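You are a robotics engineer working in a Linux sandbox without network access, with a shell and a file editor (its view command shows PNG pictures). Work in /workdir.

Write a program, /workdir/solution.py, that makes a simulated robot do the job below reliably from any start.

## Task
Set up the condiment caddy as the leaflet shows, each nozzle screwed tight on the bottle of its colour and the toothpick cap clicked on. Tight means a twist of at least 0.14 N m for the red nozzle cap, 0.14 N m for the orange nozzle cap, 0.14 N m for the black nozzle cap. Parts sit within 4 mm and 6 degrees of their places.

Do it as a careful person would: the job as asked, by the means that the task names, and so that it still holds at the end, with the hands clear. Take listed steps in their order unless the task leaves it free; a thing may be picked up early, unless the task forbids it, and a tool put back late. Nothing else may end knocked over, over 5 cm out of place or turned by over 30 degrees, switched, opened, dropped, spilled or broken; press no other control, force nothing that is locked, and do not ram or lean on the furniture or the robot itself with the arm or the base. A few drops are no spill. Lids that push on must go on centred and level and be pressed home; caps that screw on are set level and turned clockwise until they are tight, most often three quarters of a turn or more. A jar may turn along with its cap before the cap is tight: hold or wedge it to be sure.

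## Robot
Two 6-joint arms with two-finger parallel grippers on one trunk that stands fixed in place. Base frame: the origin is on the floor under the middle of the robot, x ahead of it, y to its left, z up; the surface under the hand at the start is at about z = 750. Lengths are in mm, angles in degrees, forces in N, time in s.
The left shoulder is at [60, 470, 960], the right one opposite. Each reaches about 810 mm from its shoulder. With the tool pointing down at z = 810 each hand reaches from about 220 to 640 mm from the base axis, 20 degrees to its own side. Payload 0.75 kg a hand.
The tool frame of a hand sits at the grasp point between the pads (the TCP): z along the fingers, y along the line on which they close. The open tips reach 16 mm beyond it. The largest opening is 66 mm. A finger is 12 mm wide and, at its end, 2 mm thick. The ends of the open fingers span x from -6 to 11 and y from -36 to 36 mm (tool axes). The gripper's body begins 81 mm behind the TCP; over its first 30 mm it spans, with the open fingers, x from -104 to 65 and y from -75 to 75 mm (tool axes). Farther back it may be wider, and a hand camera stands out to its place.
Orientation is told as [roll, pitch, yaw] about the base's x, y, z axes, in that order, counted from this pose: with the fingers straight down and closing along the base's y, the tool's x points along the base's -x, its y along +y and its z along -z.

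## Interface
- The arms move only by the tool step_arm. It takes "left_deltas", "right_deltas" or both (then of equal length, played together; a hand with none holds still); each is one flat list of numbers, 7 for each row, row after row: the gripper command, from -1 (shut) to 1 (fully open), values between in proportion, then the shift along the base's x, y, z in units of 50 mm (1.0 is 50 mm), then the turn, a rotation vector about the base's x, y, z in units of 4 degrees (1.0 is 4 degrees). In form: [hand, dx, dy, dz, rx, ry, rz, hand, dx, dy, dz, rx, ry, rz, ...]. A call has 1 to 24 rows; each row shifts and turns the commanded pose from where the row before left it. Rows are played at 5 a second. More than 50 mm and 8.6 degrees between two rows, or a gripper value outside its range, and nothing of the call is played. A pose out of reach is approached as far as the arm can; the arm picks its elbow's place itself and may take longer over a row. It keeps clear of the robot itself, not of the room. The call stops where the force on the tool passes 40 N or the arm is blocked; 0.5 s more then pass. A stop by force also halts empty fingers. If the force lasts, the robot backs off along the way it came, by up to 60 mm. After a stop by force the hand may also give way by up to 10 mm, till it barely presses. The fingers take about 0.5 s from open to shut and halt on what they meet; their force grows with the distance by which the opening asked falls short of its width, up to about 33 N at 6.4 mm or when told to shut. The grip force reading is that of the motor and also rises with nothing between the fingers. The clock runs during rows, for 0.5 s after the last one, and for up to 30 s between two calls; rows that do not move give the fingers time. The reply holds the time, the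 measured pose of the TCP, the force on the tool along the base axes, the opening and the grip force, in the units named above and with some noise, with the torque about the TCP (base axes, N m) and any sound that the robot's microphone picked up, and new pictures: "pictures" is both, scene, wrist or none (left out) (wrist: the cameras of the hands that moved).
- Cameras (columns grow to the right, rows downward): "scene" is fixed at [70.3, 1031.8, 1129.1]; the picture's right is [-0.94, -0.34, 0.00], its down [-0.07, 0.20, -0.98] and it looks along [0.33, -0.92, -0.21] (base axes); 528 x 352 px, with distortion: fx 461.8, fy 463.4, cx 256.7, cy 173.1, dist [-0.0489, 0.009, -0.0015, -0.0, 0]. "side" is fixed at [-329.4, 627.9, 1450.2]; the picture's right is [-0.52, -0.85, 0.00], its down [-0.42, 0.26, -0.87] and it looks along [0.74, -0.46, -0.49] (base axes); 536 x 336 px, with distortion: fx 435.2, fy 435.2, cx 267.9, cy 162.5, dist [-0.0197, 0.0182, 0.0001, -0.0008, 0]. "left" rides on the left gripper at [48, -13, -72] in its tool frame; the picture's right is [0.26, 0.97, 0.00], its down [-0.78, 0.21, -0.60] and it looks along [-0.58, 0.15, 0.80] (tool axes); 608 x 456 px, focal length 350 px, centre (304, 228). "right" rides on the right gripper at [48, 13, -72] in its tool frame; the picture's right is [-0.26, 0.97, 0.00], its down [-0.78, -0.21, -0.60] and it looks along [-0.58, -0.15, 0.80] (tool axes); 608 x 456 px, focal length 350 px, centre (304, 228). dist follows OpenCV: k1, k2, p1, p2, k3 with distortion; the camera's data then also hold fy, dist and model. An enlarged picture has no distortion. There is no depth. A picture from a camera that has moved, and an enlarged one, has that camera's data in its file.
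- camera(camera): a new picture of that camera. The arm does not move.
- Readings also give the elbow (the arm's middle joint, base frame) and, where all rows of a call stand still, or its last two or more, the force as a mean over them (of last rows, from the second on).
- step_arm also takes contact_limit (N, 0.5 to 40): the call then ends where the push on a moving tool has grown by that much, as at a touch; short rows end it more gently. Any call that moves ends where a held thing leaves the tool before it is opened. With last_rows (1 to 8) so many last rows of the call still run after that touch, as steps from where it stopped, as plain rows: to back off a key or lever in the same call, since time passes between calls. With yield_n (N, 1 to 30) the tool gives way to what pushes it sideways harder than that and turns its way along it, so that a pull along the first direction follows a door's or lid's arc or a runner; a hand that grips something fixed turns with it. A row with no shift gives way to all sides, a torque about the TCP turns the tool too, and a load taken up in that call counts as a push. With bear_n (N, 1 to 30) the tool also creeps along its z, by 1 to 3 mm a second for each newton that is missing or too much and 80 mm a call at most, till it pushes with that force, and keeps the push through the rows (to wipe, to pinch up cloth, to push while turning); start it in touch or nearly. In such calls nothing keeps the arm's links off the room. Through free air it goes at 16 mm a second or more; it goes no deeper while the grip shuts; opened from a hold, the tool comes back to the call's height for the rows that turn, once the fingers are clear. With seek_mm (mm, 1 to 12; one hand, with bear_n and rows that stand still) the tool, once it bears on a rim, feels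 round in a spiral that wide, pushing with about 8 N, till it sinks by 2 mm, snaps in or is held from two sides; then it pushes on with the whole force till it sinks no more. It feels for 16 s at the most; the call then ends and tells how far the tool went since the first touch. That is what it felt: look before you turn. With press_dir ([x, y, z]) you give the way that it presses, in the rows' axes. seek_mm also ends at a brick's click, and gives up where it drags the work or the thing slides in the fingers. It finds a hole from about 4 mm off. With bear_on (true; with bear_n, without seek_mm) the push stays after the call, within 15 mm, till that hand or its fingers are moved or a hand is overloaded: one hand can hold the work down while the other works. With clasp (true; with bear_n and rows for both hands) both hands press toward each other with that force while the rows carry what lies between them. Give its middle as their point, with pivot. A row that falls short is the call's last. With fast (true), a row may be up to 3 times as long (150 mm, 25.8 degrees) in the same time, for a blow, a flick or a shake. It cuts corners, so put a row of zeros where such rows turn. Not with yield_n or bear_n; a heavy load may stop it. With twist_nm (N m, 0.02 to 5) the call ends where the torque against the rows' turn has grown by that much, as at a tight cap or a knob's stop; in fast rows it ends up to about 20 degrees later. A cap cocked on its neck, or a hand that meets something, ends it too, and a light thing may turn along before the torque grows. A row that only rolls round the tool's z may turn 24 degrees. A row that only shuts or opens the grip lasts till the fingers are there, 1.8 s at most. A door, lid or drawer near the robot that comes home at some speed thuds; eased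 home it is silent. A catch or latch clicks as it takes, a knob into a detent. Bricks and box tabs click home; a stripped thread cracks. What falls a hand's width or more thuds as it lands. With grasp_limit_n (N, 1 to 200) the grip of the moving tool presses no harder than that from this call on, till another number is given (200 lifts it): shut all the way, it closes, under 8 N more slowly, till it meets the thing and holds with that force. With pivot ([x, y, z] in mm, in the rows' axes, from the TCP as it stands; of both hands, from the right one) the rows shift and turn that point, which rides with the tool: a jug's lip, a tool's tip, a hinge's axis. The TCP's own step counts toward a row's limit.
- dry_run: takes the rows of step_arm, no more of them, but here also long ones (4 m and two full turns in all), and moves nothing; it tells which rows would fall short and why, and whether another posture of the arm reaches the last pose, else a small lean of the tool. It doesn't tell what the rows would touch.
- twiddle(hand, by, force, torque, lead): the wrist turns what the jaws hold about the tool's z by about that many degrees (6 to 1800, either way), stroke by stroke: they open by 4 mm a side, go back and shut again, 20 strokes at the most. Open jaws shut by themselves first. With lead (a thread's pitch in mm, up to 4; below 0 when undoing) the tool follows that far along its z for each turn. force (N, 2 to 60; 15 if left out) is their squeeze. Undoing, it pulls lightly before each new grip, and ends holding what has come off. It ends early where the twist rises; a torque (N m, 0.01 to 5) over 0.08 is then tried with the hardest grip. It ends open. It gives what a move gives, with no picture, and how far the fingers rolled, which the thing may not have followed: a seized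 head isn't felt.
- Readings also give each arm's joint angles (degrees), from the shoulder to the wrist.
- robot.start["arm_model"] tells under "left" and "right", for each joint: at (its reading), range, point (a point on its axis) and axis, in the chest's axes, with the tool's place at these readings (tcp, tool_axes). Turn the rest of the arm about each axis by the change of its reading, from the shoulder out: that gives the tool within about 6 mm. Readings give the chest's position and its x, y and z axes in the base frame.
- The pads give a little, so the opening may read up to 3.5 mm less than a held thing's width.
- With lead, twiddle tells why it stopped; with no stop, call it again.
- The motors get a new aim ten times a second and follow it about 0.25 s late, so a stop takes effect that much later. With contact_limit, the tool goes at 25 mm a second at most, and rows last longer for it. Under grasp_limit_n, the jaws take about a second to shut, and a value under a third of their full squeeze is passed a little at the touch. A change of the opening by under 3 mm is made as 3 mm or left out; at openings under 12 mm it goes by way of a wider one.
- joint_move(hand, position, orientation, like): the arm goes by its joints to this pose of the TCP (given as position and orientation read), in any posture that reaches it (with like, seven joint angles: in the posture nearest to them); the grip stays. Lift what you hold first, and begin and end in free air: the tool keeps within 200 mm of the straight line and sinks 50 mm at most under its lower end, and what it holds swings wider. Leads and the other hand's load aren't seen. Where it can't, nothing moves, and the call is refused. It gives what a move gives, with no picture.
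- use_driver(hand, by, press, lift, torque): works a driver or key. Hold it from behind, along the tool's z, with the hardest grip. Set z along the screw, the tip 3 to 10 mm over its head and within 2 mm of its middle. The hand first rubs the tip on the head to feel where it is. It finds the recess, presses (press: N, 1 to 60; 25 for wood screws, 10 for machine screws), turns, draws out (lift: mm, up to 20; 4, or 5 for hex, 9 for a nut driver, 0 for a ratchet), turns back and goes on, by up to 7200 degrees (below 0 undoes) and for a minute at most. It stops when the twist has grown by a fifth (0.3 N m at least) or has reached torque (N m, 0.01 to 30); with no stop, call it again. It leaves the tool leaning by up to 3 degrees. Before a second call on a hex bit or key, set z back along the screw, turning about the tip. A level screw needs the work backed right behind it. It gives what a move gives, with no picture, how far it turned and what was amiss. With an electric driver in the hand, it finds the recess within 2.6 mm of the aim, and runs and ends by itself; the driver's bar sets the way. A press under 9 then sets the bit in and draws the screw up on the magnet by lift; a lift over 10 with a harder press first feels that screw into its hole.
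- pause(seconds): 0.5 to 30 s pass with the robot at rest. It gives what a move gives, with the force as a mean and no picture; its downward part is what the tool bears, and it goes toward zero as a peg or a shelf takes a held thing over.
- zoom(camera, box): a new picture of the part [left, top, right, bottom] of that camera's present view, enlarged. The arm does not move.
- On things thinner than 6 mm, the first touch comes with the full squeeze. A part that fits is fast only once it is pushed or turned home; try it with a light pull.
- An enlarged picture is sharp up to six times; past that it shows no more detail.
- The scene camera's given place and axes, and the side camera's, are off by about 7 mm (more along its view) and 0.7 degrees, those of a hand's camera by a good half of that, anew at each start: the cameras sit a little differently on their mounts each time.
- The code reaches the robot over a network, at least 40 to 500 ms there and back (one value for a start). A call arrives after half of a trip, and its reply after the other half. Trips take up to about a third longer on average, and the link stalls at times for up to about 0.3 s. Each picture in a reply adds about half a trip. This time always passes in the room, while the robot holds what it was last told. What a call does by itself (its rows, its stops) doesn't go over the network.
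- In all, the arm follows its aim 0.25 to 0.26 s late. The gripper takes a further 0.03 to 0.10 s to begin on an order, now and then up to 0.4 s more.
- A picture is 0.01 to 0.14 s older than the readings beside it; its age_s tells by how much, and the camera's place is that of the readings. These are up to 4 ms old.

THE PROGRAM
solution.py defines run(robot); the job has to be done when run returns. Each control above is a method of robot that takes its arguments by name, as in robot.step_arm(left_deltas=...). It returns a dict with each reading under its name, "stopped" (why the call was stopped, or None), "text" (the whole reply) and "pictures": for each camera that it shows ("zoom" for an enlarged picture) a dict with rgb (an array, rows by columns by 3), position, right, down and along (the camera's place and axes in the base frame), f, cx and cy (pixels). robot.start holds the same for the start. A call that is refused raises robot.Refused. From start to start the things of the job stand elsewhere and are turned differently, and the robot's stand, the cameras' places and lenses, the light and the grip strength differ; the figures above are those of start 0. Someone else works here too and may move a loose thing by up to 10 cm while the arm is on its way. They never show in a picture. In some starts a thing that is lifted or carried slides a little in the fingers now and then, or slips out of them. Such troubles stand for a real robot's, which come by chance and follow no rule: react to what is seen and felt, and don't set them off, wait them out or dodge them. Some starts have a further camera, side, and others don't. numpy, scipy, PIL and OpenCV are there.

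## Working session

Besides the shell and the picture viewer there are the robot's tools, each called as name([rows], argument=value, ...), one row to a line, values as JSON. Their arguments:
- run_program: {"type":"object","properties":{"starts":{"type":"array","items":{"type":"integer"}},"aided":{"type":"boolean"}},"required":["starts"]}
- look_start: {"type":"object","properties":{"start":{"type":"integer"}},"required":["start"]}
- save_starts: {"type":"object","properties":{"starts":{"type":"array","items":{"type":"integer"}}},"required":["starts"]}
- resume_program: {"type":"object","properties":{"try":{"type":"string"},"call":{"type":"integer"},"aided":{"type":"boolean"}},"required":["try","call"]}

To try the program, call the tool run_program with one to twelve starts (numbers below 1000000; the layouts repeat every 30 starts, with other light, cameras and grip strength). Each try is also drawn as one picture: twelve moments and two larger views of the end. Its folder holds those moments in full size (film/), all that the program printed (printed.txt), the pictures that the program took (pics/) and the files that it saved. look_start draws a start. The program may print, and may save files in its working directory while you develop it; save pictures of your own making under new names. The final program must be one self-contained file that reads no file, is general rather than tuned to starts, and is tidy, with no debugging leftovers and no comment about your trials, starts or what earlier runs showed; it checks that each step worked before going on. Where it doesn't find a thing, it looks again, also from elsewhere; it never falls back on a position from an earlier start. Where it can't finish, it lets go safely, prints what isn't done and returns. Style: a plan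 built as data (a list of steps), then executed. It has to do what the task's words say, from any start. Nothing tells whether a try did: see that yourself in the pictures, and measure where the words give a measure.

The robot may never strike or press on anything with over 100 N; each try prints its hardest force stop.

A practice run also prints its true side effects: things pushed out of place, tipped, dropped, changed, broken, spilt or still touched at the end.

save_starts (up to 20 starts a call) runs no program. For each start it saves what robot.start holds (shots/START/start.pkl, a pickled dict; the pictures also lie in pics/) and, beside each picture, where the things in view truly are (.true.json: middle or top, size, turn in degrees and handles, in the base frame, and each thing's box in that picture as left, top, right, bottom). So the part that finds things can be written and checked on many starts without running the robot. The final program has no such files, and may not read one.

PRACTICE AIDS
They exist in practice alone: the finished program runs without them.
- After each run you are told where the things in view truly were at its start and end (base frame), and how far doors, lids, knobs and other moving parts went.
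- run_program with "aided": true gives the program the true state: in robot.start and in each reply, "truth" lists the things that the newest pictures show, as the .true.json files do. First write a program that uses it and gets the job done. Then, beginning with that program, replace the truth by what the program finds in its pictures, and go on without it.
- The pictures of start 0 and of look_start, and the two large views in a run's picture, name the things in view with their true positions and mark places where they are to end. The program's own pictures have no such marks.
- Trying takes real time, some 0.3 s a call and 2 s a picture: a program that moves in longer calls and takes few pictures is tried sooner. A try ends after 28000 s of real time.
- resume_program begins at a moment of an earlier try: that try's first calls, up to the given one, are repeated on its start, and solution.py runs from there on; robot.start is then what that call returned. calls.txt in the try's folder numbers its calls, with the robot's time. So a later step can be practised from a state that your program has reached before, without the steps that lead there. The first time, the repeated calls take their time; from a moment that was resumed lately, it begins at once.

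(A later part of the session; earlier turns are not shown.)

```bash
cd /workdir && cat src/30_arm.py src/40_edges.py
```

```text
# ---------------------------------------------------------------- the arms

UPPER_ARM, FOREARM, HAND = np.array([59.55, 0.0, 300.0]), 300.0, 199.8
LONGEST = 594.0
TOOL_DOWN = np.diag([-1.0, 1.0, -1.0])
WRIST_TO_TOOL = np.array([[0, 0, 1.0], [0, 1, 0], [-1, 0, 0]])
JOINT_LOW = np.array([-110, -70, 25, -150, 16, -168]) * DEG
JOINT_HIGH = np.array([110, 68.5, 150, 150, 120, 168]) * DEG
JOINT_RESERVE = np.array([5, 1.2, 3, 10, 2.5, 4]) * DEG
JOINT_ENDS = np.array([[-174, -103, 14, -174, -104, -174.5], [174, 70.5, 177, 174, 125.5, 174.5]]) * DEG
STIFFNESS = np.array([300, 300, 300, 70, 70, 70]) * 1e3  # N mm per radian
FRICTION = np.array([0.1, 0.85, 0.38, 0.15, 0.2, 0.2]) * DEG
WEIGHTS = np.array([15.9, 1.5, 3.2, 270, 260])  # N at elbow, wrist and tool; N mm along its x and y
WIDEST = 66.0
PAD, TIP = 2.75, 16.0  # x of the pads' middle and z of their tips, in the tool's axes

FINGER_SECTIONS = np.array([  # z, x from, x to, y from, y to: in the tool's axes, when shut
    [16, -2, 7.5, 0, 2], [-33, -23, 18.5, 3.9, 27], [-48, -29, 28, 5, 28], [-70, -22, 20, 5.5, 28]])
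FINGERS = [Shape([np.vstack([box(s[1:3], side * s[3:5], s[:1]) for s in FINGER_SECTIONS])], step=99)
           for side in (1, -1)]
PALM = Shape([box((-24, 22), (-79, 79), (-105, -61)), box((-116, 64), (-31, 31), (-144, -92)),
              box((-40, 40), (-40, 40), (-240, -100))], step=999)


def finger_points():
    points = []
    for z in (16, 11, 5, -2, -10, -19, -28, -38, -48, -59):
        x0, x1, y0, y1 = (np.interp(-z, -FINGER_SECTIONS[:, 0], s) for s in FINGER_SECTIONS.T[1:])
        xs = np.linspace(min(x0, -3.3), max(x1, 8.8), 3 if z > -15 else 5)
        points.append(box(xs, (y0, y1), [z]))
    return np.vstack(points)


FINGER_POINTS = finger_points()
HAND_BALLS = np.vstack([np.c_[centres, np.full(len(centres), radius)] for centres, radius in [
    (box((-11, 9), np.linspace(-66, 66, 8), (-74, -92)), 13),
    (box((48,), (-13, 13), (-80,)), 15), (box((28, 48), (-10, 10), (-100,)), 16),
    (box((-102, -86, -70), (-17, 0, 17), (-106, -130)), 14), (box((-48,), (-12, 12), (-135,)), 18),
    (box((0,), (0,), (-130, -165, -200)), 44)]])
FINGERS_END = 2 * len(FINGER_POINTS)
LINK_SHARES = np.array([[1 - t, t] for t in np.arange(1, 7) / 6] + [[0, t] for t in (0.8, 0.6, 0.4)])


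def hand_balls(T, opening):
    finger = FINGER_POINTS + [0, opening / 2, 0]
    return (apply(T, np.vstack([finger, finger * [1, -1, 1], HAND_BALLS[:, :3]])),
            np.r_[np.zeros(FINGERS_END), HAND_BALLS[:, 3]])


def chain(q):
    """Elbow, wrist and tool pose, from the shoulder, for six joint angles."""
    upper = rz(q[0]) @ ry(q[1])
    fore = upper @ ry(q[2] - np.pi / 2)
    hand = fore @ rx(q[3]) @ ry(q[4]) @ rx(q[5])
    elbow = upper @ UPPER_ARM
    wrist = elbow + FOREARM * fore[:, 0]
    return elbow, wrist, pose(hand @ WRIST_TO_TOOL, wrist + HAND * hand[:, 0])


def unchain(T):
    """The joint angles that put the tool at a pose from the shoulder, or as near as they can."""
    wrist = T[:3, 3] - HAND * T[:3, 2]
    a, b, span = norm(UPPER_ARM), FOREARM, norm(wrist)
    rise = np.arcsin(wrist[2] / span)
    upper = rise + np.arccos(np.clip((a * a + span * span - b * b) / (2 * a * span), -1, 1))
    fore = rise - np.arccos(np.clip((b * b + span * span - a * a) / (2 * b * span), -1, 1))
    shoulder = np.arctan2(UPPER_ARM[2], UPPER_ARM[0]) - upper
    M = (rz(heading(wrist)) @ ry(-fore)).T @ T[:3, :3] @ WRIST_TO_TOOL.T
    return np.array([heading(wrist), shoulder, np.pi / 2 - fore - shoulder,
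                     np.arctan2(M[1, 0], -M[2, 0]), np.arccos(np.clip(M[0, 0], -1, 1)),
                     np.arctan2(M[0, 1], M[0, 2])])


def camera_pose(picture):
    axes = np.array([picture["right"], picture["down"], picture["along"]]).T
    return pose(Rotation.from_matrix(axes).as_matrix(), picture["position"])


class Arm:
    """One arm: its readings, and how its true pose differs from them.

    Joint angles are always as read; tool and camera poses are the true ones.
    """

    def __init__(self, name, start):
        self.name = name
        self.shoulder = np.add(start["chest position"], start["arm_model"][name]["point"][1])
        self.side = np.sign(self.shoulder[1])
        self.read(start)
        self.picture = start["pictures"][name]
        self.given_mount = inverse(self.reading) @ camera_pose(self.picture)
        self.set_errors(np.zeros(18))
        self.restart()
        self.gain = np.ones(3, np.float32)
        self.grip, self.straining = WIDEST, False
        self.load = self.hold = self.grasp = None

    def read(self, reply):
        roll, pitch, yaw = np.array(reply[self.name + "_orientation"]) * DEG
        self.reading = pose(rz(yaw) @ ry(pitch) @ rx(roll) @ TOOL_DOWN,
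                            reply[self.name + "_position"])
        self.q = unchain(shifted(self.reading, -self.shoulder))
        self.opening = reply[self.name + "_opening"]

    def restart(self):
        """Takes the arm to be at rest where it was told to be, as it is after a stop."""
        self.aim = self.q
        self.bias, self.sense, self.push = np.zeros((3, 6))
        self.command = self.command_for(self.q)

    def sag(self, q):
        """How far the arm's own weight turns its soft joints."""
        heights = np.array([[elbow[2], wrist[2], T[2, 3], T[2, 0], T[2, 1] * self.side]
                            for elbow, wrist, T in map(chain, q + 1e-4 * np.eye(7, 6))])
        return (heights[6] - heights[:6]) @ WEIGHTS / 1e-4 / STIFFNESS

    def command_for(self, q):
        """Takes a new aim; returns a command that makes up for the joints' sag and friction."""
        self.sense = np.clip(self.sense + (q - self.aim) / (0.1 * DEG), -1, 1)
        self.aim = q
        q = np.clip(q - self.sag(q) + self.bias + self.push + self.sense * FRICTION, *JOINT_ENDS)
        return shifted(chain(q)[2], self.shoulder)

    def bear(self, point, newtons):
        """Sets the soft joints' commands so that a point on the tool presses straight down."""
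        heights = [apply(self.tool(self.aim + step), point)[2] for step in 1e-4 * np.eye(7, 6)]
        self.push = newtons * (heights[6] - heights[:6]) / 1e-4 / STIFFNESS

    def set_errors(self, errors):
        """Offsets of the joints, of the camera's mount and of the arm's foot."""
        self.errors = errors
        self.mount = self.given_mount @ pose(rot(errors[9:12]), errors[6:9])
        self.foot = pose(rot(errors[15:18]), self.shoulder + errors[12:15])
        self.from_foot = inverse(self.foot)

    def tool(self, q=None):
        return self.foot @ chain((self.q if q is None else q) + self.errors[:6])[2]

    def joints(self, T, utmost=False):
        """Joint angles for a tool pose, or None if it is out of comfortable or utmost reach."""
        local, utmost = self.from_foot @ T, utmost or self.straining
        if norm(local[:3, 3] - HAND * local[:3, 2]) > LONGEST + 6 * utmost:
            return None
        q = unchain(local) - self.errors[:6]
        room = np.minimum(q - JOINT_LOW, JOINT_HIGH - q - np.maximum(self.errors[:6], 0))
        return q if (room + JOINT_RESERVE * utmost > 0).all() else None

    def joints_at(self, picture):
        tool = camera_pose(picture) @ inverse(self.given_mount)
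        return unchain(shifted(tool, -self.shoulder))

    def frame(self, points):
        """The part of the hand's picture that shows some points."""
        view = View(self.picture, self.tool() @ self.mount)
        pixels = view.project(points)[0]
        low, high = pixels.min(axis=0), pixels.max(axis=0)
        half = view.size / 2 * np.clip(((high - low + 40) / view.size).max(), 0.33, 1)
        middle = np.clip((low + high) / 2, half, view.size - half)
        return [int(x) for x in np.r_[middle - half, middle + half]]

    def balls(self, q, opening):
        """Centres and radii of balls that cover the arm, the fingers' first."""
        elbow, wrist, T = chain(q + self.errors[:6])
        centres, radii = hand_balls(T, opening)
        links = LINK_SHARES @ np.array([wrist, elbow])
        return apply(self.foot, np.vstack([centres, links])), np.r_[radii, np.full(len(links), 45)]

    def holds(self, width):
        """Whether the fingers stand as they do on a thing of this width."""
        return max(width - 5.5, 0.25) < self.opening < width + 4

    def fingers(self, T, opening):
        return [(shape, T @ pose(p=(0, side * opening / 2, 0)))
                for shape, side in zip(FINGERS, (1, -1))]


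# ---------------------------------------------------------------- fitting shapes to pictures

def unhidden(points, eye, placed, shrink=1.5):
    """Which points an eye sees past some shapes."""
    seen = np.ones(len(points), bool)
    for shape, T in placed:
        back = inverse(T)
        seen &= ~shape.hides(apply(back, points), apply(back, eye), shrink)
    return seen


class View:
    """A picture with its camera's pose and the things that stand in front of the camera."""

    def __init__(self, picture, camera, screens=(), gain=1.0):
        self.rgb = picture["rgb"]
        self.gain = gain
        self.image = cv2.GaussianBlur(self.rgb.astype(np.float32), (0, 0), 0.7)
        self.focal = picture["f"]
        self.centre = np.array([picture["cx"], picture["cy"]]) - 0.5
        self.size = np.array(self.rgb.shape[1::-1])
        self.camera = camera
        self.screens = list(screens)

    def project(self, points):
        """Pixels and depths of points in the base frame."""
        local = (points - self.camera[:3, 3]) @ self.camera[:3, :3]
        depth = local[..., 2]
        return self.centre + self.focal * local[..., :2] / np.maximum(depth, 1)[..., None], depth

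    def inside(self, pixels, margin=3):
        return ((pixels > margin) & (pixels < self.size - 1 - margin)).all(axis=-1)

    def clear(self, points, others=()):
        """Which points neither the hand nor the other things hide."""
        return unhidden(points, self.camera[:3, 3], [*self.screens, *others], -0.8)

    def blanked(self, mask, placed):
        for shape, T in placed:
            for solid in shape.solids:
                pixels, depth = self.project(apply(T, solid))
                if depth.max() > 20:
                    outline = cv2.convexHull(np.clip(pixels, -9000, 9000).astype(np.int32))
                    cv2.fillConvexPoly(mask, outline, 0)
                    cv2.polylines(mask, [outline], True, 0, 6)
        return mask

    def window(self):
        """Ones where the picture shows more than the hand's own fingers."""
        return self.blanked(np.pad(np.ones(self.size[::-1] - 4, np.uint8), 2), self.screens)

    def without(self, placed):
        """The same view with known things left out of its window."""
        view = copy.copy(self)
        view.window = self.blanked(self.window.copy(), placed)
        return view

    def lines(self):
        """From 0 to 1: how clearly a thin bright line runs by each pixel."""
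        light = np.log(self.image[..., 2] + 20)
        ridge = cv2.dilate(cv2.morphologyEx(light, cv2.MORPH_TOPHAT, np.ones((7, 7))), np.ones((3, 3)))
        return ridge ** 2 / (ridge ** 2 + 0.06)

    def greens(self):
        """The same view showing only what is green, without its grooves and glints."""
        red, green, blue = cv2.split(self.image * np.float32(self.gain))
        share = np.clip((green - red - np.maximum(blue - green, 0)) / (green + 20) / 0.12 - 0.35, 0, 1)
        view = copy.copy(self)
        view.image = cv2.merge([cv2.GaussianBlur(
            60 + 40 * cv2.morphologyEx(share, cv2.MORPH_CLOSE, np.ones((9, 9))), (0, 0), 0.7)] * 3)
        return view

    def colours(self, points, image=None):
        """The colours at a grid of points, and which of these are in view."""
        pixels, depth = self.project(points)
        seen = (lookup(self.window, pixels) > 0) & (depth > 20)
        return lookup(self.image, pixels) * self.gain if image is None else lookup(image, pixels), seen


def lookup(image, pixels):
    pixels = pixels.astype(np.float32)
    return cv2.remap(image, pixels[..., 0], pixels[..., 1], cv2.INTER_LINEAR,
                     borderMode=cv2.BORDER_REPLICATE)


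@dataclass
class Contour:
    """The lines of a shape that a view should show, as points."""
    points: np.ndarray
    pixels: np.ndarray
    across: np.ndarray
    slope: np.ndarray
    weight: np.ndarray
    outer: np.ndarray


def contour(view, shape, T, others=(), most=350):
    eye = apply(inverse(T), view.camera[:3, 3])
    rays = unit(eye - shape.points)
    left, right = (shape.left * rays).sum(1), (shape.right * rays).sum(1)
    outer = left * right < 0
    index = np.flatnonzero(outer | (shape.sharp & (left > 0.08) & (right > 0.08)))
    pixels, depth = view.project(apply(T, shape.points[index]))
    index = index[view.inside(pixels) & (depth > 20)]
    index = index[~shape.hides(shape.points[index], eye, 0.15)]
    index = index[view.clear(apply(T, shape.points[index]), others)]
    thinning = max(1.0, len(index) / most)
    index = index[np.arange(0, len(index) - 0.5, thinning).astype(int)]
    points = apply(T, shape.points[index])
    pixels, depth = view.project(points)
    step = view.project(points + 0.01 * shape.tangents[index] @ T[:3, :3].T)[0] - pixels
    across = unit(step[:, ::-1] * [-1, 1])
    sideways = -(across * (pixels - view.centre)).sum(1)
    gradient = np.c_[across * view.focal, sideways] / depth[:, None] @ view.camera[:3, :3].T
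    slope = np.c_[gradient, np.cross(points - apply(T, shape.middle), gradient)]
    weight = np.minimum(1, 100 * norm(step) * thinning / 5)
    return Contour(shape.points[index], pixels, across, slope, weight, outer[index])


def edges_across(view, lines, reach, count=6):
    """Offsets and strengths of the clearest edges that run beside each point of a contour."""
    offsets = np.arange(-reach - 1.5, reach + 1.6, 0.5)
    along = lines.across[:, None, ::-1] * [-1, 1]
    grid = lines.pixels[:, None] + offsets[None, :, None] * lines.across[:, None]
    before, middle, after = (lookup(view.image, grid + s * along) for s in (-1.3, 0, 1.3))
    values = (before + middle + after) / 3
    change = values[:, 2:] - values[:, :-2]
    size = np.sqrt((change ** 2).sum(2) + 3 * change.var(axis=2) * 3)
    lengthwise = norm(after - before)[:, 1:-1] / 2.6
    light = values[:, 1:-1].mean(2) + 40
    a, b, c = size[:, :-2], size[:, 1:-1], size[:, 2:]
    contrast = np.maximum(b - 1.5 * lengthwise[:, 1:-1], 0) / light[:, 1:-1]
    strength = contrast ** 2 / (contrast ** 2 + 0.07 ** 2) * (1 + np.minimum(contrast, 0.3)) / 1.3
    strength *= (b > a) & (b >= c) & view.inside(grid[:, 2:-2], 1)
    place = offsets[2:-2] + 0.25 * (a - c) / np.minimum(a - 2 * b + c, -1e-6)
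    best = np.argsort(-strength, axis=1)[:, :count]
    return np.take_along_axis(place, best, 1), np.take_along_axis(strength, best, 1)


@dataclass
class Fit:
    """support: the share of the expected lines that was found; amount: how much was expected."""
    pose: np.ndarray
    support: float = 0.0
    amount: float = 0.0
    information: np.ndarray = field(default_factory=lambda: np.zeros((6, 6)))


def freedom(xy, z=0.0, lean=0.0, yaw=0.0):
    """How far a pose may be off: shifts and turns along the base's axes."""
    return np.diag([xy, xy, z, lean, lean, yaw])


def search(slope, weight, places, strengths, rounds=6, count=500):
    """The change of pose, in units of its spread, that puts most lines on edges."""
    size = slope.shape[1]
    crowd = np.vstack([np.zeros(size), RANDOM.normal(size=(count, size))])
    reach = norm(slope)
    for level in range(rounds):
        scale = 0.35 * 0.6 ** level
        width = np.maximum(scale * reach, 0.8)[:, None]
        ticks = np.linspace(-1, 1, 161) * (3 * reach[:, None] + 3)
        table = (strengths[:, None] * np.exp(
            -0.5 * ((ticks[..., None] - places[:, None]) / width[..., None]) ** 2)).max(axis=2)
        column = np.clip(np.rint(80 + 80 * (crowd @ slope.T) / ticks[:, -1]), 0, 160).astype(int)
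        score = table[np.arange(len(slope)), column] @ weight / weight.sum()
        order = np.argsort(0.004 * (crowd ** 2).sum(1) - score)
        best = crowd[order[:40]]
        parents = best[RANDOM.integers(40, size=count)]
        spread = scale * RANDOM.uniform(0.2, 1.2, (count, 1))
        crowd = np.vstack([best, parents + spread * RANDOM.normal(size=(count, size))])
    return crowd[0]


def fit(views, shape, T, spread, others=(), passes=(1.0, 0.25, 0.0, 0.0), blur=0.25, worth=np.inf):
    """Moves a shape, within the given spread, until its lines lie on the pictures' edges.

    worth: as how many independent measurements a picture counts at the most
    """
    views = [*views, *(view.greens for view in views if shape is BUNDLE)]
    spread = spread[:, norm(spread.T) > 0]
    total, result = np.zeros(spread.shape[1]), Fit(T)
    for share in passes:
        found = [(view, contour(view, shape, T, others)) for view in views]
        found = [(view, lines) for view, lines in found if len(lines.weight) > 5]
        if not found:
            return Fit(T)
        slope = np.vstack([lines.slope for _, lines in found])
        weight = np.concatenate([lines.weight * np.where(lines.outer, 1, 0.6) for _, lines in found])
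        moved = slope @ spread
        reach = np.clip(np.ceil(2.5 * share * np.percentile(norm(moved), 80)), 4, 60)
        places, strengths = (np.vstack(part) for part in
                             zip(*[edges_across(view, lines, reach) for view, lines in found]))
        change = np.zeros_like(total)
        if share:
            change = share * search(moved * share, weight, places, strengths)
        noise = np.hypot(0.45, blur * norm(slope[:, :3]))
        for width in (2.5, 1.8, 1.3, 1.0, 1.0):
            miss = (places - (moved @ change)[:, None]) / noise[:, None]
            match = strengths * np.exp(-0.5 * (miss / (1.3 * width)) ** 2)
            k = match.argmax(axis=1)[:, None]
            match, miss = (np.take_along_axis(x, k, 1)[:, 0] for x in (match, miss))
            trust = weight * match / noise ** 2 * min(1, worth * len(found) / weight.sum())
            change += np.linalg.solve(moved.T @ (moved * trust[:, None]) + np.eye(len(total)),
                                      moved.T @ (trust * miss * noise) - total - change)
        total += change
        step = spread @ change
        T = shifted(turned(T, rot(step[3:]), apply(T, shape.middle)), step[:3])
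        result = Fit(T, weight @ match / weight.sum(), weight.sum(),
                     slope.T @ (slope * trust[:, None]))
    return result
```

```bash
cd /workdir && cat src/45_find.py src/50_motion.py
```

```text
# ---------------------------------------------------------------- finding things

TABLE_COLOUR = np.array([125, 95, 66])
COLOURS = {  # in shade, in bright light, and how closely the hue keeps to that
    "wood": ((88, 59, 33), (200, 160, 155), 0.08), "beech": ((160, 117, 62), (220, 184, 134), 0.06),
    "pale": ((135, 130, 100), (255, 255, 245), 0.07), "grey": ((34, 31, 27), (218, 222, 223), 0.06),
    "relish": ((70, 84, 28), (125, 140, 90), 0.09), "teal": ((37, 67, 52), (116, 196, 160), 0.13),
    "green": ((17, 40, 19), (97, 167, 108), 0.16), "sky": ((53, 62, 66), (173, 217, 242), 0.09),
    "blue": ((24, 31, 53), (89, 139, 236), 0.18), "brown": ((32, 20, 14), (130, 62, 24), 0.065),
    "red": ((54, 8, 1), (243, 91, 75), 0.17), "orange": ((73, 28, 1), (255, 160, 66), 0.18),
    "black": ((17, 9, 4), (50, 46, 44), 0.1), "paper": ((110, 98, 76), (200, 204, 215), 0.05)}
CELL = 4.0
TABLE_SIZE = np.array([700, 1004])


def likeness(rgb, colour):
    """From 0 to 1: how well balanced pixels match a colour, in whatever light."""
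    dark, bright, hue = COLOURS[colour]
    axes = np.float32([[1 / hue, 0, 1.6], [-1 / hue, -1 / hue, 1.6], [0, 1 / hue, 1.6]])
    dark, bright, shade = (np.log(np.float32(x) + 8) @ axes for x in (dark, bright, rgb))
    shade, track = shade - dark, bright - dark
    shade -= np.clip(shade @ track / (track @ track), 0, 1)[..., None] * track
    return np.exp(-np.einsum("...i,...i", shade, shade) / 4)


def vote(views, points, colour, others=None):
    """The share of the views that show a colour at each of a grid of points, and their number."""
    total, count = np.zeros(points.shape[:2]), np.zeros(points.shape[:2])
    for view in views:
        rgb, seen = view.colours(points, view.lines if colour == "line" else None)
        if others is not None:
            seen &= view.clear(points[0], others)
        total[seen] += rgb[seen] if colour == "line" else likeness(rgb[seen], colour)
        count += seen
    return total / (count + 0.6), count


def table_grid(low, high, z=0.0):
    xs, ys = (np.arange(a, b, CELL) for a, b in zip(low, high))
    return np.stack([*np.meshgrid(xs, ys), np.full((len(ys), len(xs)), TABLE + z)], -1)


def outskirts(thing, T):
    """Points on the table around a thing."""
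    points = apply(T, thing.shape.corners)
    points = points[points[:, 2] < points[:, 2].min() + 45]
    ways = ring(0, 1)[::6] @ rz(heading(T[:3, 0])).T
    return (points[(points @ ways.T).argmax(axis=0)] + 16 * ways) * (1 - UP)


def proposals(views, thing, rests, area, allowed, count=12):
    """The poses on the table at which the views best show a thing's colours."""
    grid, found = table_grid(*area), []

    @functools.cache
    def layer(colour, z):
        return np.float32(vote(views, grid + z * UP, colour)[0])

    def share(colour, points):
        return sum(cv2.warpAffine(
            layer(colour, 6 * round(z / 6)), np.array([[1, 0, -x / CELL], [0, 1, -y / CELL]]),
            grid.shape[1::-1], flags=cv2.INTER_NEAREST) for x, y, z in points) / len(points)

    for rest in rests:
        period = thing.period if rest[2, 2] > 0.99 else 2 * np.pi
        step = np.clip(12 / thing.shape.radius, 4 * DEG, 15 * DEG)
        yaws = np.arange(-35 * DEG, 35 * DEG, step) if thing.shape is LEAFLET else np.arange(0, period or step, step)
        for yaw in yaws:
            T = pose(rz(yaw)) @ rest
            around = outskirts(thing, T)
            score = allowed * np.sqrt(share("wood", around))
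            for colour, points in thing.paint.items():
                points = apply(T, points)
                contrast = share(colour, points) - 0.6 * share(colour, around + np.median(points[:, 2]) * UP)
                score *= np.maximum(contrast, 0.01) ** (1 / len(thing.paint))
            for _ in range(3):
                _, peak, _, (column, row) = cv2.minMaxLoc(score)
                found.append((peak, shifted(T, grid[row, column])))
                cv2.circle(score, (column, row), 6, 0, -1)
    chosen = []
    for peak, T in sorted(found, key=lambda item: -item[0]):
        ends = apply(T, [thing.shape.low, thing.shape.high] if thing.period else
                     [thing.shape.low * UP, thing.shape.high * UP])
        if len(chosen) < count and peak > 0.4 * (chosen[0][0] if chosen else 0.1) and all(
                norm(ends - old).max() > 0.35 * thing.shape.radius for _, _, old in chosen):
            chosen.append((peak, T, ends))
    return [T for _, T, _ in chosen]


def painted(views, thing, T, others):
    """How well the views show a thing's colours at a pose, and what share of it they can see."""
    votes = [vote(views, apply(T, points)[None], colour, others) for colour, points in thing.paint.items()]
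    return (np.mean([(share * (count + 0.6)).sum() / (count.sum() + 0.5) for share, count in votes]),
            np.mean([count.mean() for _, count in votes]))


def clearest(views, thing, T, others, count):
    """The views that show most of a thing, from different sides."""
    points, chosen = apply(T, thing.shape.skin), []
    merit = {}
    for view in views:
        pixels, depth = view.project(points)
        seen = view.inside(pixels) & (depth > 20)
        if seen.any():
            merit[view] = view.clear(points[seen], others).sum() / np.sqrt(depth[seen].mean())
    while merit and len(chosen) < count:
        chosen.append(max(merit, key=merit.get))
        del merit[chosen[-1]]
        for view in merit:
            apart = angle(*(v.camera[:3, 3] - points.mean(axis=0) for v in (view, chosen[-1])))
            merit[view] *= min(1, 0.6 + apart)
    return chosen


def loose(thing, T, xy, yaw):
    """The freedom of a thing that rests on something level."""
    return freedom(xy, 0, 0, yaw if thing.period or abs(T[2, 2]) < 0.99 else 0)


def best_supported(rig, views, thing, poses, reach=5.0):
    """The pose, near one of these, that the views bear out best, with its merit from 0 to 1."""
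    others, best = rig.placed([thing]), (0.0, None)
    for T in poses:
        spread = loose(thing, T, reach, np.clip(2 * reach / thing.shape.radius, 3 * DEG, 18 * DEG))
        found = fit(clearest(views, thing, T, others, 4), thing.shape, T, spread, others, blur=0.6)
        merit = found.support * np.sqrt(painted(views, thing, found.pose, others)[0])
        best = max(best, (merit, found.pose), key=lambda item: item[0])
        if merit > 0.5:
            break
    return best


def detect(rig, views, thing, rests, area=None):
    """Searches the table, or a part of it, for a thing."""
    area = rig.table if area is None else area
    grid = table_grid(*area)
    cells = grid.reshape(-1, 3)
    known = Obstacles([(shape, T) for shape, T in [*rig.room.items(), *rig.placed([thing])]
                       if shape is not RACK or thing.topple is not None])
    allowed = (rig.inside_table(cells) > 0) & (known.gaps(cells + 14 * UP, floor=False) > 8)
    unexplained = [view.without(rig.placed([thing])) for view in views]
    poses = proposals(unexplained, thing, rests, area, np.float32(allowed).reshape(grid.shape[:2]))
    return best_supported(rig, views, thing, poses, max(5, thing.shape.radius / 18))


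def table_corners(views):
    """The near right and the far left corner of the table."""
    grid = table_grid((120, -720), (700, 620))

    def edges(axis):
        total, count, step = 0, 0, 2.5 * np.eye(3)[axis]
        for view in views:
            (a, seen), (b, _) = view.colours(grid + step), view.colours(grid - step)
            change = norm(cv2.blur(np.log((a + 8) / (b + 8)), (15, 1) if axis else (1, 15)))
            total, count = total + seen * change ** 2 / (change ** 2 + 0.04), count + seen
        return cv2.blur(total / (count + 0.5), (1, 3) if axis else (3, 1))

    width = round(TABLE_SIZE[1] / CELL)
    sides = edges(1)[:, 25:].mean(axis=1)
    rows = np.arange(width) + (sides[:-width] + sides[width:]).argmax()
    wood = vote(views, grid[rows], "wood")[0].mean(axis=0)
    front = edges(0)[rows].mean(axis=0) + np.convolve(wood, np.repeat([1, 0, -1], [12, 1, 12]) / 20, "same")
    corner = grid[rows[0], 12 + front[12:70].argmax(), :2]
    return corner, corner + TABLE_SIZE
# ---------------------------------------------------------------- moving without collisions

class Obstacles:
    """Rounded boxes and balls to keep clear of, and the table."""

    def __init__(self, placed, balls=None, leeway=0.0):
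        blocks = np.vstack([shape.blocks for shape, _ in placed])
        frames = np.array([T for shape, T in placed for _ in shape.blocks])
        self.axes = frames[:, :3, :3]
        self.middles = frames[:, :3, 3] + np.einsum("bij,bj->bi", self.axes, blocks[:, :3])
        self.sizes = norm(blocks[:, 3:6])
        self.corners = blocks[:, 6:]
        self.halves = blocks[:, 3:6] - self.corners * [1, 1, 0]
        self.balls, self.leeway = balls, leeway

    def gaps(self, centres, radii=0.0, floor=True):
        """The free space around each ball."""
        gaps = centres[:, 2] - TABLE if floor else np.full(len(centres), 99.0)
        low, high = centres.min(axis=0), centres.max(axis=0)
        near = norm(self.middles - np.clip(self.middles, low, high)) < self.sizes + 80
        if near.any():
            local = (centres - self.middles[near, None]) @ self.axes[near]
            out = abs(local) - self.halves[near, None]
            x, y, z = out[..., 0], out[..., 1], out[..., 2]
            flat = (np.hypot(np.maximum(x, 0), np.maximum(y, 0)) + np.minimum(np.maximum(x, y), 0)
                    - self.corners[near])
            solid = np.hypot(np.maximum(flat, 0), np.maximum(z, 0)) + np.minimum(np.maximum(flat, z), 0)
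            gaps = np.minimum(gaps, solid.min(axis=0))
        if self.balls is not None:
            others, sizes = self.balls
            near = norm(others - np.clip(others, low, high)) < sizes + 80
            if near.any():
                apart = norm(centres - others[near, None]) - sizes[near, None]
                gaps = np.minimum(gaps, apart.min(axis=0))
        return gaps - radii + self.leeway


def between(arm, a, b, hold=None):
    """Joint angles along a move; a held thing tips no more than it has to."""
    if hold is None:
        span = norm(arm.tool(b)[:3, 3] - arm.tool(a)[:3, 3])
        return list(np.linspace(a, b, 2 + int(max(span / 18, abs(b - a).max() / (3.5 * DEG))))[1:])
    path, loose = [a], between(arm, a, b)
    first, last = ((arm.tool(q) @ hold)[:3, 2] for q in (a, b))
    for k, q in enumerate(loose, 1):
        T = arm.tool(q)
        wanted = unit(first + (last - first) * k / len(loose))
        q = arm.joints(turned(T, swing((T @ hold)[:3, 2], wanted), T[:3, 3] - HAND * T[:3, 2]), True)
        if q is None or abs(q - path[-1]).max() > 14 * DEG:
            return None
        path.append(q)
    return path[1:]


def straight(arm, A, B, step=8.0):
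    """Joint angles along a straight move of the tool, or None."""
    turn = norm(rotvec(B[:3, :3] @ A[:3, :3].T))
    count = 1 + int(max(norm(B[:3, 3] - A[:3, 3]) / step, turn / (4 * DEG)))
    path = [arm.joints(blend(A, B, t), True) for t in np.linspace(0, 1, count + 1)]
    if any(q is None for q in path) or abs(np.diff(path, axis=0)).max() > 20 * DEG:
        return None
    return path[1:]


class Rig:
    """The robot and what is known of the things around it."""

    def __init__(self, robot):
        self.robot = robot
        self.arms = [Arm(name, robot.start) for name in ("left", "right")]
        self.things = catalogue()
        self.room = {DECK: np.eye(4), WALL: pose(p=(0, -600, 0))}
        self.unknown = NOT_YET_SEEN
        self.table = None
        self.leeway = 0.0
        self.bumps = self.snaps = 0
        self.reply = robot.start

    def other(self, arm):
        return self.arms[1 - self.arms.index(arm)]

    def placed(self, but=()):
        adrift = [rider for thing in self.things.values() if thing.pose is None
                  for rider in self.riders(thing)]
        return [(thing.shape, thing.pose) for thing in self.things.values()
                if thing not in adrift and thing not in but]

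    def holder(self, thing):
        return next((arm for arm in self.arms if arm.load is thing), None)

    def riders(self, thing):
        """A thing and all that is seated on it."""
        return [thing] + [rider for other in self.things.values()
                          if other.base is thing and other.seated for rider in self.riders(other)]

    def move(self, thing, T):
        """Notes a new pose of a thing, and so of all that is seated on it."""
        thing.pose = T
        if thing.seated:
            thing.on_base = inverse(thing.base.pose) @ T
        for rider in self.riders(thing)[1:]:
            rider.pose = rider.base.pose @ rider.on_base

    def forget(self, thing):
        if thing.pose is not None:
            thing.last_seen, thing.pose, thing.seated = thing.pose, None, False

    def inside_table(self, points):
        """How far points lie inside the table's edges."""
        return np.minimum(points[:, :2] - self.table[0], self.table[1] - points[:, :2]).min(axis=1)

    def obstacles(self, arm=None, but=()):
        """Everything but some things and their riders; for an arm, the other arm too."""
        balls = None
        if arm is not None:
            other = self.other(arm)
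            centres, radii = other.balls(other.q, other.opening)
            keep = (radii > 0) | (np.arange(len(radii)) % 7 == 0)
            balls = centres[keep], radii[keep] + 30
            but = (*but, arm.load)
        but = [rider for thing in but if thing for rider in self.riders(thing)]
        return Obstacles([*self.room.items(), *self.unknown, *self.placed(but)], balls, self.leeway)

    def call(self, control, **arguments):
        try:
            self.reply = getattr(self.robot, control)(**arguments)
        except self.robot.Refused as refusal:
            raise Trouble(f"a call was refused: {refusal}") from refusal
        self.snaps += bool(re.search("heard.*(snap|click)", self.reply["text"]))
        for arm in self.arms:
            arm.read(self.reply)
            if arm.load is not None:
                self.move(arm.load, arm.tool() @ arm.hold)
        return self.reply

    def send(self, arm, commands, **options):
        """Plays one row for each commanded pose; returns why it was stopped, if it was."""
        for k in range(0, len(commands), 24):
            batch, rows = commands[k:k + 24], []
            for A, B in zip([arm.command, *batch], batch):
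                rows += [2 * arm.grip / WIDEST - 1, *(B[:3, 3] - A[:3, 3]) / 50,
                         *rotvec(B[:3, :3] @ A[:3, :3].T) / (4 * DEG)]
            reply = self.call("step_arm", **{arm.name + "_deltas": list(map(float, rows))}, **options)
            arm.command = batch[-1]
            stopped = reply["stopped"] or ("out of reach" in reply["text"] and "out of reach")
            if stopped:
                arm.restart()
                self.bumps += bool(re.search("force|blocked", stopped))
            if arm.load is not None and not arm.holds(arm.grasp.width):
                raise Lost(arm.load)
            if stopped:
                return stopped
        return None

    def play(self, arm, path, speed=200.0, rest=0, **options):
        """Moves through joint angles at an even pace, then rests for some rows."""
        poses = [arm.command, *map(arm.command_for, path)]
        lengths = [max(norm(B[:3, 3] - A[:3, 3]) / (speed / 5),
                       norm(rotvec(B[:3, :3] @ A[:3, :3].T)) / (8 * DEG * min(1, speed / 100)), 1e-6)
                   for A, B in zip(poses, poses[1:])]
        marks = np.r_[0, np.cumsum(lengths)]
        ticks = np.linspace(0, marks[-1], 2 + int(marks[-1]))[1:]
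        places = np.interp(ticks, marks, np.arange(len(poses)))
        commands = [blend(poses[k], poses[k + 1], t - k)
                    for t in places for k in [min(int(t), len(poses) - 2)]]
        return self.send(arm, commands + commands[-1:] * rest, **options)

    def open(self, arm, width, **options):
        arm.grip = float(np.clip(width, 0, WIDEST))
        self.send(arm, [arm.command], **options)

    def gap(self, arm, q, obstacles, opening=None, load=None, hold=None):
        """The least free space around an arm and what it holds."""
        centres, radii = arm.balls(q, arm.opening if opening is None else opening)
        if load is not None:
            skin = apply(arm.tool(q) @ hold, load.shape.skin)
            centres, radii = np.vstack([centres, skin]), np.r_[radii, np.zeros(len(skin))]
        return obstacles.gaps(centres, radii).min()

    def route(self, arm, goal):
        """A clear way to joint angles: direct, or by postures that are tried at random."""
        obstacles, start = self.obstacles(arm), arm.aim
        hold = arm.hold if arm.load is not None else None

        def gap(q):
            return self.gap(arm, q, obstacles, max(arm.opening, arm.grip), arm.load, hold)

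        ends = [(arm.tool(q)[:3, 3], gap(q)) for q in (start, goal)]

        def leg(a, b, margin):
            path = between(arm, a, b, hold)
            for k in RANDOM.permutation(len(path or [])):
                here = arm.tool(path[k])[:3, 3]
                needed = min([margin] + [room - 2 + 0.15 * norm(here - end) for end, room in ends])
                if gap(path[k]) < needed:
                    return None
            return path

        def wander(q, reach, stray):
            T = arm.tool(q)
            inward = unit((arm.shoulder - T[:3, 3]) * (1 - UP))
            shift = RANDOM.uniform(0.2, 1) * UP + RANDOM.uniform() ** 2 * inward + RANDOM.normal(0, stray, 3)
            turn = RANDOM.normal(0, stray, 3) * (UP + 0.4 * (1 - UP) * (hold is None))
            return arm.joints(shifted(turned(T, rot(turn), T[:3, 3]), reach * shift))

        direct = leg(start, goal, 22)
        if direct:
            return direct
        trees = [[start]], [[goal]]
        for attempt in range(900):
            margin, mine, theirs = max(22 - attempt / 25, 7), trees[attempt % 2], trees[1 - attempt % 2]
            way = mine[RANDOM.integers(len(mine)) if attempt % 4 > 1 and attempt > 30 else 0]
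            via = wander(way[-1], RANDOM.uniform(30, min(60 + 5 * attempt, 280)), min(0.15 + attempt / 150, 0.6))
            step = via is not None and leg(way[-1], via, margin)
            if step:
                mine.append(way + step)
                for other in sorted(theirs, key=lambda other: norm(other[-1] - via))[:3]:
                    across = leg(via, other[-1], margin)
                    if across:
                        path = mine[-1] + across[:-1] + other[::-1]
                        return path[::-1][1:] if attempt % 2 else path[1:]
        return None

    def travel(self, arm, goal, rest=4):
        path = None if goal is None else self.route(arm, goal)
        if path is None:
            raise Trouble(f"the {arm.name} arm finds no clear way")
        stopped = self.play(arm, path, 160 if arm.load else 230, rest)
        if stopped:
            raise Trouble(f"the {arm.name} arm was stopped: {stopped}")

    def glide(self, arm, T, speed=80.0, rest=0, **options):
        """A straight move from where the tool was last sent."""
        path = straight(arm, arm.tool(arm.aim), T)
        if path is None:
            raise Trouble(f"the {arm.name} arm cannot reach")
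        return self.play(arm, path, speed, rest, **options)

    def learn(self, arm, gain=1.0):
        """Corrects later commands by how far the joints have come to rest from their aim."""
        arm.bias = arm.bias + gain * np.clip(arm.aim - arm.q, -4 * DEG, 4 * DEG)

    def settle(self, arm, T, back, tolerance, point=(0, 0, 0), tries=3):
        """Brings a point that rides on the tool to its place; returns how far it is off.

        After a miss it backs off and comes in again, so that friction acts the same way.
        """
        stopped = self.glide(arm, T, 35, 1)
        q, far = arm.aim, arm.joints(shifted(T, back), True)
        for attempt in range(tries + 1):
            if stopped:
                raise Trouble(f"the {arm.name} arm was stopped: {stopped}")
            miss = apply(arm.tool(), point) - apply(T, point)
            if attempt == tries or far is None or norm(
                    miss - 0.55 * unit(back) * (miss @ unit(back))) < tolerance:
                return miss
            self.learn(arm, 0.9 - 0.2 * attempt)
            side = np.where(far - q > -0.05 * DEG, 1, -1)
            self.play(arm, [q + side * np.maximum(abs(far - q), 0.4 * DEG)], 120)
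            stopped = self.play(arm, [q], 35, 1)

    @contextlib.contextmanager
    def lenient(self, leeway):
        """Lets plans come nearer to things and to the arms' limits."""
        self.leeway = leeway
        for arm in self.arms:
            arm.straining = True
        try:
            yield
        finally:
            self.leeway = 0.0
            for arm in self.arms:
                arm.straining = False

    def snap(self, arm, points=None):
        """A new view through a hand's camera, enlarged to show these points if any are given."""
        if points is None:
            picture = self.robot.camera(camera=arm.name)["pictures"][arm.name]
        else:
            picture = self.robot.zoom(camera=arm.name, box=arm.frame(points))["pictures"]["zoom"]
        tool = arm.tool(arm.joints_at(picture))
        other = self.other(arm)
        view = View(picture, tool @ arm.mount, arm.fingers(tool, arm.opening), arm.gain)
        if view.project(other.tool()[:3, 3])[1] > 60 and norm(other.tool()[:3, 3] - tool[:3, 3]) < 450:
            view.screens += [*other.fingers(other.tool(), other.opening), (PALM, other.tool())]
        return view
```

```bash
cd /workdir && cat src/60_calibrate.py src/65_search.py
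```

```text
# ---------------------------------------------------------------- calibrating on the caddy

ERROR_SPREAD = np.r_[np.array([1.5, 1.5, 2, 3, 3, 3]) * DEG, [3] * 3, [0.4 * DEG] * 3,
                     [3] * 3, [0.8 * DEG] * 3]


def tool_axes(azimuth, tilt, lean=0.0, spin=0.0):
    """The tool pointing down, then tipped outward along an azimuth."""
    return rz(azimuth) @ ry(-tilt) @ rx(lean) @ TOOL_DOWN @ rz(spin)


def aimed(arm, target, distance, axes):
    """Joint angles that show a point a little above the middle of the hand's picture."""
    ray = axes @ arm.mount[:3, :3] @ unit(np.array([0, -0.18, 1]))
    return arm.joints(pose(axes, target - distance * ray - axes @ arm.mount[:3, 3]))


def viewpoints(rig, arm, target, distances, count, wide=1.0, room=30):
    """Random clear postures from which the hand's camera is turned to a point."""
    obstacles, found = rig.obstacles(arm), []
    outward = heading(target - arm.shoulder)
    for _ in range(count * 15):
        axes = tool_axes(outward + wide * RANDOM.uniform(-60, 60) * DEG,
                         RANDOM.uniform(-35, 35) * DEG, wide * RANDOM.uniform(-25, 25) * DEG)
        q = aimed(arm, target, RANDOM.uniform(*distances), axes)
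        if q is not None and rig.gap(arm, q, obstacles, None, arm.load, arm.hold) > room:
            found.append(q)
            if len(found) == count:
                break
    return found


def park(rig, arm):
    """Moves an arm out of the other's way."""
    place = arm.shoulder + [270, -30 * arm.side, 110]
    q = arm.joints(pose(tool_axes(0, 0), place))
    if abs(q - arm.aim).max() > 2 * DEG:
        rig.travel(arm, q, 0)


def caddy_candidates(view):
    """Poses at which the picture shows dark pockets in a bright top, laid out as the caddy's."""
    cell, half = 3.0, 56
    xs, ys = np.arange(120, 860, cell), np.arange(-520, 320, cell)
    plane = np.stack([*np.meshgrid(xs, ys), np.full((len(ys), len(xs)), TABLE + CADDY_TOP)], -1)
    light = np.log(lookup(view.image, view.project(plane)[0])[..., :2].sum(2) + 20)
    detail = np.clip(light - cv2.GaussianBlur(light, (0, 0), 6), -0.25, 0.25)
    drawn = np.zeros((2 * half + 1,) * 2, np.float32)
    for x, y, *size in [(0, 0, 135, 80, 0), *POCKETS.values()]:
        corners = ring(0, *size, x=x, y=y)[:, :2] / cell + half
        cv2.fillPoly(drawn, [(corners * 8).astype(np.int32)], float(size[0] == 135), shift=3)
    drawn -= cv2.GaussianBlur(drawn, (0, 0), 4)
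    found = []
    for yaw, scale in itertools.product(range(0, 360, 5), (0.94, 1, 1.06)):
        turn = cv2.getRotationMatrix2D((half, half), -yaw, scale)
        match = cv2.matchTemplate(detail, cv2.warpAffine(drawn, turn, drawn.shape), cv2.TM_CCORR)
        _, score, _, (column, row) = cv2.minMaxLoc(match)
        top = plane[row + half, column + half]
        top = top + (top - view.camera[:3, 3]) * (1 / scale - 1)
        found.append((score / scale, pose(rz(yaw * DEG), top - CADDY_TOP * UP)))
    return [T for _, T in sorted(found, key=lambda item: -item[0])[:5]]


def sight_caddy(view, guess, spread):
    """The caddy's pose as one picture alone shows it."""
    best = fit([view], CADDY, guess, spread) if guess is not None else Fit(None)
    if best.support < 0.5:
        best = max([best] + [fit([view], CADDY, T, freedom(5, 9, 2.5 * DEG, 2.5 * DEG))
                             for T in caddy_candidates(view)], key=lambda found: found.support)
    if best.support > 0.25:
        best = fit([view], CADDY, best.pose, freedom(3, 4, DEG, DEG), passes=(0.4, 0, 0), blur=0)
    return best


def adjust(rig, sightings, state):
    """Finds the caddy's place and both arms' errors from what the cameras saw of the caddy."""
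    spread = np.r_[500, 500, 10, ERROR_SPREAD, ERROR_SPREAD]

    def adopt(x):
        rig.things["caddy"].pose = pose(rz(x[2]), (x[0], x[1], TABLE))
        for arm, errors in zip(rig.arms, x[3:].reshape(2, -1)):
            arm.set_errors(errors)

    def residuals(scaled):
        adopt(scaled * spread)
        caddy, out = rig.things["caddy"].pose, [scaled]
        for arm, q, seen, weights in sightings:
            T = arm.tool(q) @ arm.mount @ seen
            miss = weights @ np.r_[apply(T, CADDY.middle) - apply(caddy, CADDY.middle),
                                   rotvec(T[:3, :3] @ caddy[:3, :3].T)]
            out.append(miss / (1 + miss @ miss / 30) ** 0.25)
        return np.concatenate(out)

    state = least_squares(residuals, state / spread, max_nfev=12).x * spread
    adopt(state)
    return state


def calibrate(rig, count=8):
    """Looks at the caddy from many sides with each hand; returns the views."""
    caddy, sightings, shots, state = rig.things["caddy"], [], [], None
    floor = np.diag([0.25] * 3 + [0.05 * DEG] * 3) ** 2
    for arm in rig.arms[::-1]:
        park(rig, rig.other(arm))
        used = []
        for _ in range(2 * count):
            if caddy.pose is None:
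                target = np.array([490, -100, TABLE]) + RANDOM.normal(0, 8, 3) * len(shots) * (1 - UP)
                choices = viewpoints(rig, arm, target, (400, 460), 20, 0.4)
                q = max(choices, key=lambda q: -(arm.tool(q) @ arm.mount)[2, 2])
            else:
                choices = viewpoints(rig, arm, caddy.middle, (240, 400), 40, min(1, 0.4 + len(used) / 3))
                q = max(choices, key=lambda q: min(
                    norm((q - old) * [2, 1.5, 1.5, 1, 1, 0.6]) for old in used or [-q]))
            rig.travel(arm, q, 6)
            view = rig.snap(arm)
            q = arm.joints(view.camera @ inverse(arm.mount))
            q = arm.q if q is None else q
            shots.append((arm, q, view))
            doubt = 1 / (1 + len(used))
            seen = sight_caddy(view, caddy.pose, freedom(14, 10, 2.5 * DEG, 2.5 * DEG) * doubt)
            if seen.support < 0.4:
                continue
            used.append(q)
            weights = np.linalg.cholesky(np.linalg.inv(
                4 * np.linalg.inv(seen.information + 1e-6 * np.eye(6)) + floor)).T
            sightings.append((arm, q, inverse(view.camera) @ seen.pose, weights))
            if state is None:
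                state = np.r_[seen.pose[:2, 3], heading(seen.pose[:3, 0]), np.zeros(36)]
            state = adjust(rig, sightings, state)
            if len(used) == count:
                break
        if len(used) < 4:
            raise Trouble("the caddy is not to be seen")
    for arm, q, view in shots:
        view.camera, view.screens = arm.tool(q) @ arm.mount, arm.fingers(arm.tool(q), arm.opening)
    for arm in rig.arms:
        around = [view.colours(apply(caddy.pose, ring(0, 170))[None]) for by, _, view in shots if by is arm]
        arm.gain *= TABLE_COLOUR / np.median(np.vstack([rgb[seen] for rgb, seen in around]), axis=0)
    return [view for _, _, view in shots]


# ---------------------------------------------------------------- looking for things

SURE = 0.22


def view_from(rig, arm, q):
    rig.travel(arm, q, 6)
    return rig.snap(arm)


def survey(rig, views, count=6):
    """Adds views of those parts of the table that have been seen least."""
    cells = box(np.arange(220, 790, 40), np.arange(-560, 430, 40), [TABLE + 20])

    def shows(view):
        pixels, depth = view.project(cells)
        seen = view.inside(pixels, 20) & (depth > 0) & view.clear(cells)
        return seen * np.minimum(1, 430 / norm(cells - view.camera[:3, 3])) ** 3

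    for arm in [arm for arm in rig.arms if arm.load is None]:
        park(rig, rig.other(arm))
        views.append(rig.snap(arm))
        choices = []
        for target in RANDOM.permutation(cells[cells[:, 1] * arm.side > -150])[:120]:
            for q in viewpoints(rig, arm, target, (290, 420), 1):
                view = copy.copy(views[-1])
                view.camera, view.screens = arm.tool(q) @ arm.mount, arm.fingers(arm.tool(q), arm.opening)
                choices.append((q, shows(view)))
        known = sum(map(shows, views))
        chosen = []
        for _ in range(count):
            q, seen = max(choices, key=lambda choice: choice[1] @ (1 + known) ** -2.0)
            choices = [choice for choice in choices if abs(choice[0] - q).max() > 12 * DEG]
            chosen.append(q)
            known = known + seen
        for q in sorted(chosen, key=lambda q: q[0] * arm.side):
            views.append(view_from(rig, arm, q))


def views_around(rig, points, count, distances=(230, 360)):
    """Views of some points from different sides; so many by each free hand."""
    target, placed = (points.min(axis=0) + points.max(axis=0)) / 2, rig.placed()
    views, known = [], np.zeros(len(points))

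    def merit(choice):
        _, eye, seen = choice
        apart = min([1] + [angle(eye - target, view.camera[:3, 3] - target) for view in views])
        return (0.05 + (seen / (1 + known)).mean()) * apart

    for arm in [arm for arm in rig.arms if arm.load is None]:
        park(rig, rig.other(arm))
        choices = [(q, eye, unhidden(points, eye, placed))
                   for q in viewpoints(rig, arm, target, distances, 30)
                   for eye in [(arm.tool(q) @ arm.mount)[:3, 3]]]
        for _ in range(min(count, len(choices))):
            q, _, seen = max(choices, key=merit)
            views.append(view_from(rig, arm, q))
            known += seen
    return views


def near_seat(thing, T, reach):
    """Whether a pose is about over the thing's seat."""
    return (thing.base is not None and thing.base.pose is not None
            and norm(T[:2, 3] - thing.goal[:2, 3]) < reach)


def recognise_card(rig, views):
    """Finds the card beside the handle, and with it the rack in which both stand."""
    handle, card = rig.things["handle"], rig.things["card"]
    places = [P @ IN_RACK for P in handle.variants(handle.pose)]
    merit, T = best_supported(rig, views, card, places, 3)
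    if merit > SURE / 3:
        card.pose, rig.room[RACK] = T, T @ inverse(card.rests[0] @ IN_RACK)


def recognise(rig, views, thing, rests, area=None):
    """Notes where the views show a thing; tells whether they do."""
    merit, T = detect(rig, views, thing, rests, area)
    if thing.shape is LEAFLET and T is not None and merit < 0.35:
        beside = [T @ pose(p=(x, 0, 0)) for x in range(-160, 161, 20)]
        merit, T = best_supported(rig, views, thing, beside, 12)
    if thing.last_seen is not None:
        likely = [P for P in (thing.last_seen, thing.taken_from) if P is not None]
        if near_seat(thing, thing.last_seen, 25):
            likely.append(thing.goal)
        merit, T = max((merit, T), best_supported(rig, views, thing, likely), key=lambda item: item[0])
        thing.confirmed = T is not None and distance(thing, T, thing.last_seen) < 5
    if merit < SURE * (0.5 if thing.shape is LEAFLET else 1):
        return False
    rig.move(thing, T)
    if thing.shape is LEAFLET:
        rig.room[LEAFLET_STAND] = T @ inverse(pose(LEAFLET_LEAN))
    if thing.shape is HANDLE and rig.things["card"].taken_from is None and not lying(thing):
        recognise_card(rig, views)
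    return True


def look_round(rig):
    """Calibrates the arms and finds all things."""
    views = calibrate(rig)
    for _ in range(3):
        survey(rig, views)
        rig.table = table_corners(views)
        rig.room[WALL] = pose(p=(0, min(-600, rig.table[0][1]), 0))
        missing = [thing for thing in rig.things.values()
                   if thing.pose is None and not recognise(rig, views, thing, thing.rests)]
        if not any(thing.grips for thing in missing):
            break
    rig.unknown = []


def locate(rig, thing):
    """Looks for a thing again: around where it was last seen, then on the whole table."""
    rests, views = (*thing.rests, *thing.falls), []
    for reach in (130, 220, None) if thing.last_seen is not None else (None,):
        area = None
        if thing.last_seen is not None:
            near = np.r_[apply(thing.last_seen, thing.shape.middle)[:2], TABLE]
            wary = box((-130, 130), (-130, 130), (0, min(thing.shape.high[2], 125)))
            rig.unknown = [(Shape([wary], step=999), pose(p=near))]
        if reach is None:
            survey(rig, views)
        else:
            around = near + box((-0.6, 0, 0.6), (-0.6, 0, 0.6), [15 / reach]) * reach
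            views += views_around(rig, around, 2, (130 + reach, 230 + reach))
            area = near[:2] - reach - thing.shape.radius / 2, near[:2] + reach + thing.shape.radius / 2
        rig.unknown = []
        if views and recognise(rig, views, thing, rests, area):
            if near_seat(thing, thing.pose, 9) and abs(thing.pose[2, 3] - thing.goal[2, 3]) < 9:
                check_seat(rig, views, thing)
            return
    raise Trouble(f"the {thing.name} is not to be found")


def take_stock(rig):
    """Looks over the table for whether the loose things still are where they were."""
    views = []
    survey(rig, views, 4)
    for thing in rig.things.values():
        if thing.grips and thing.pose is not None and not thing.seated and not rig.holder(thing):
            if clearest(views, thing, thing.pose, rig.placed([thing]), 1) and best_supported(
                    rig, views, thing, [thing.pose])[0] < SURE / 2:
                rig.forget(thing)
                locate(rig, thing)
```

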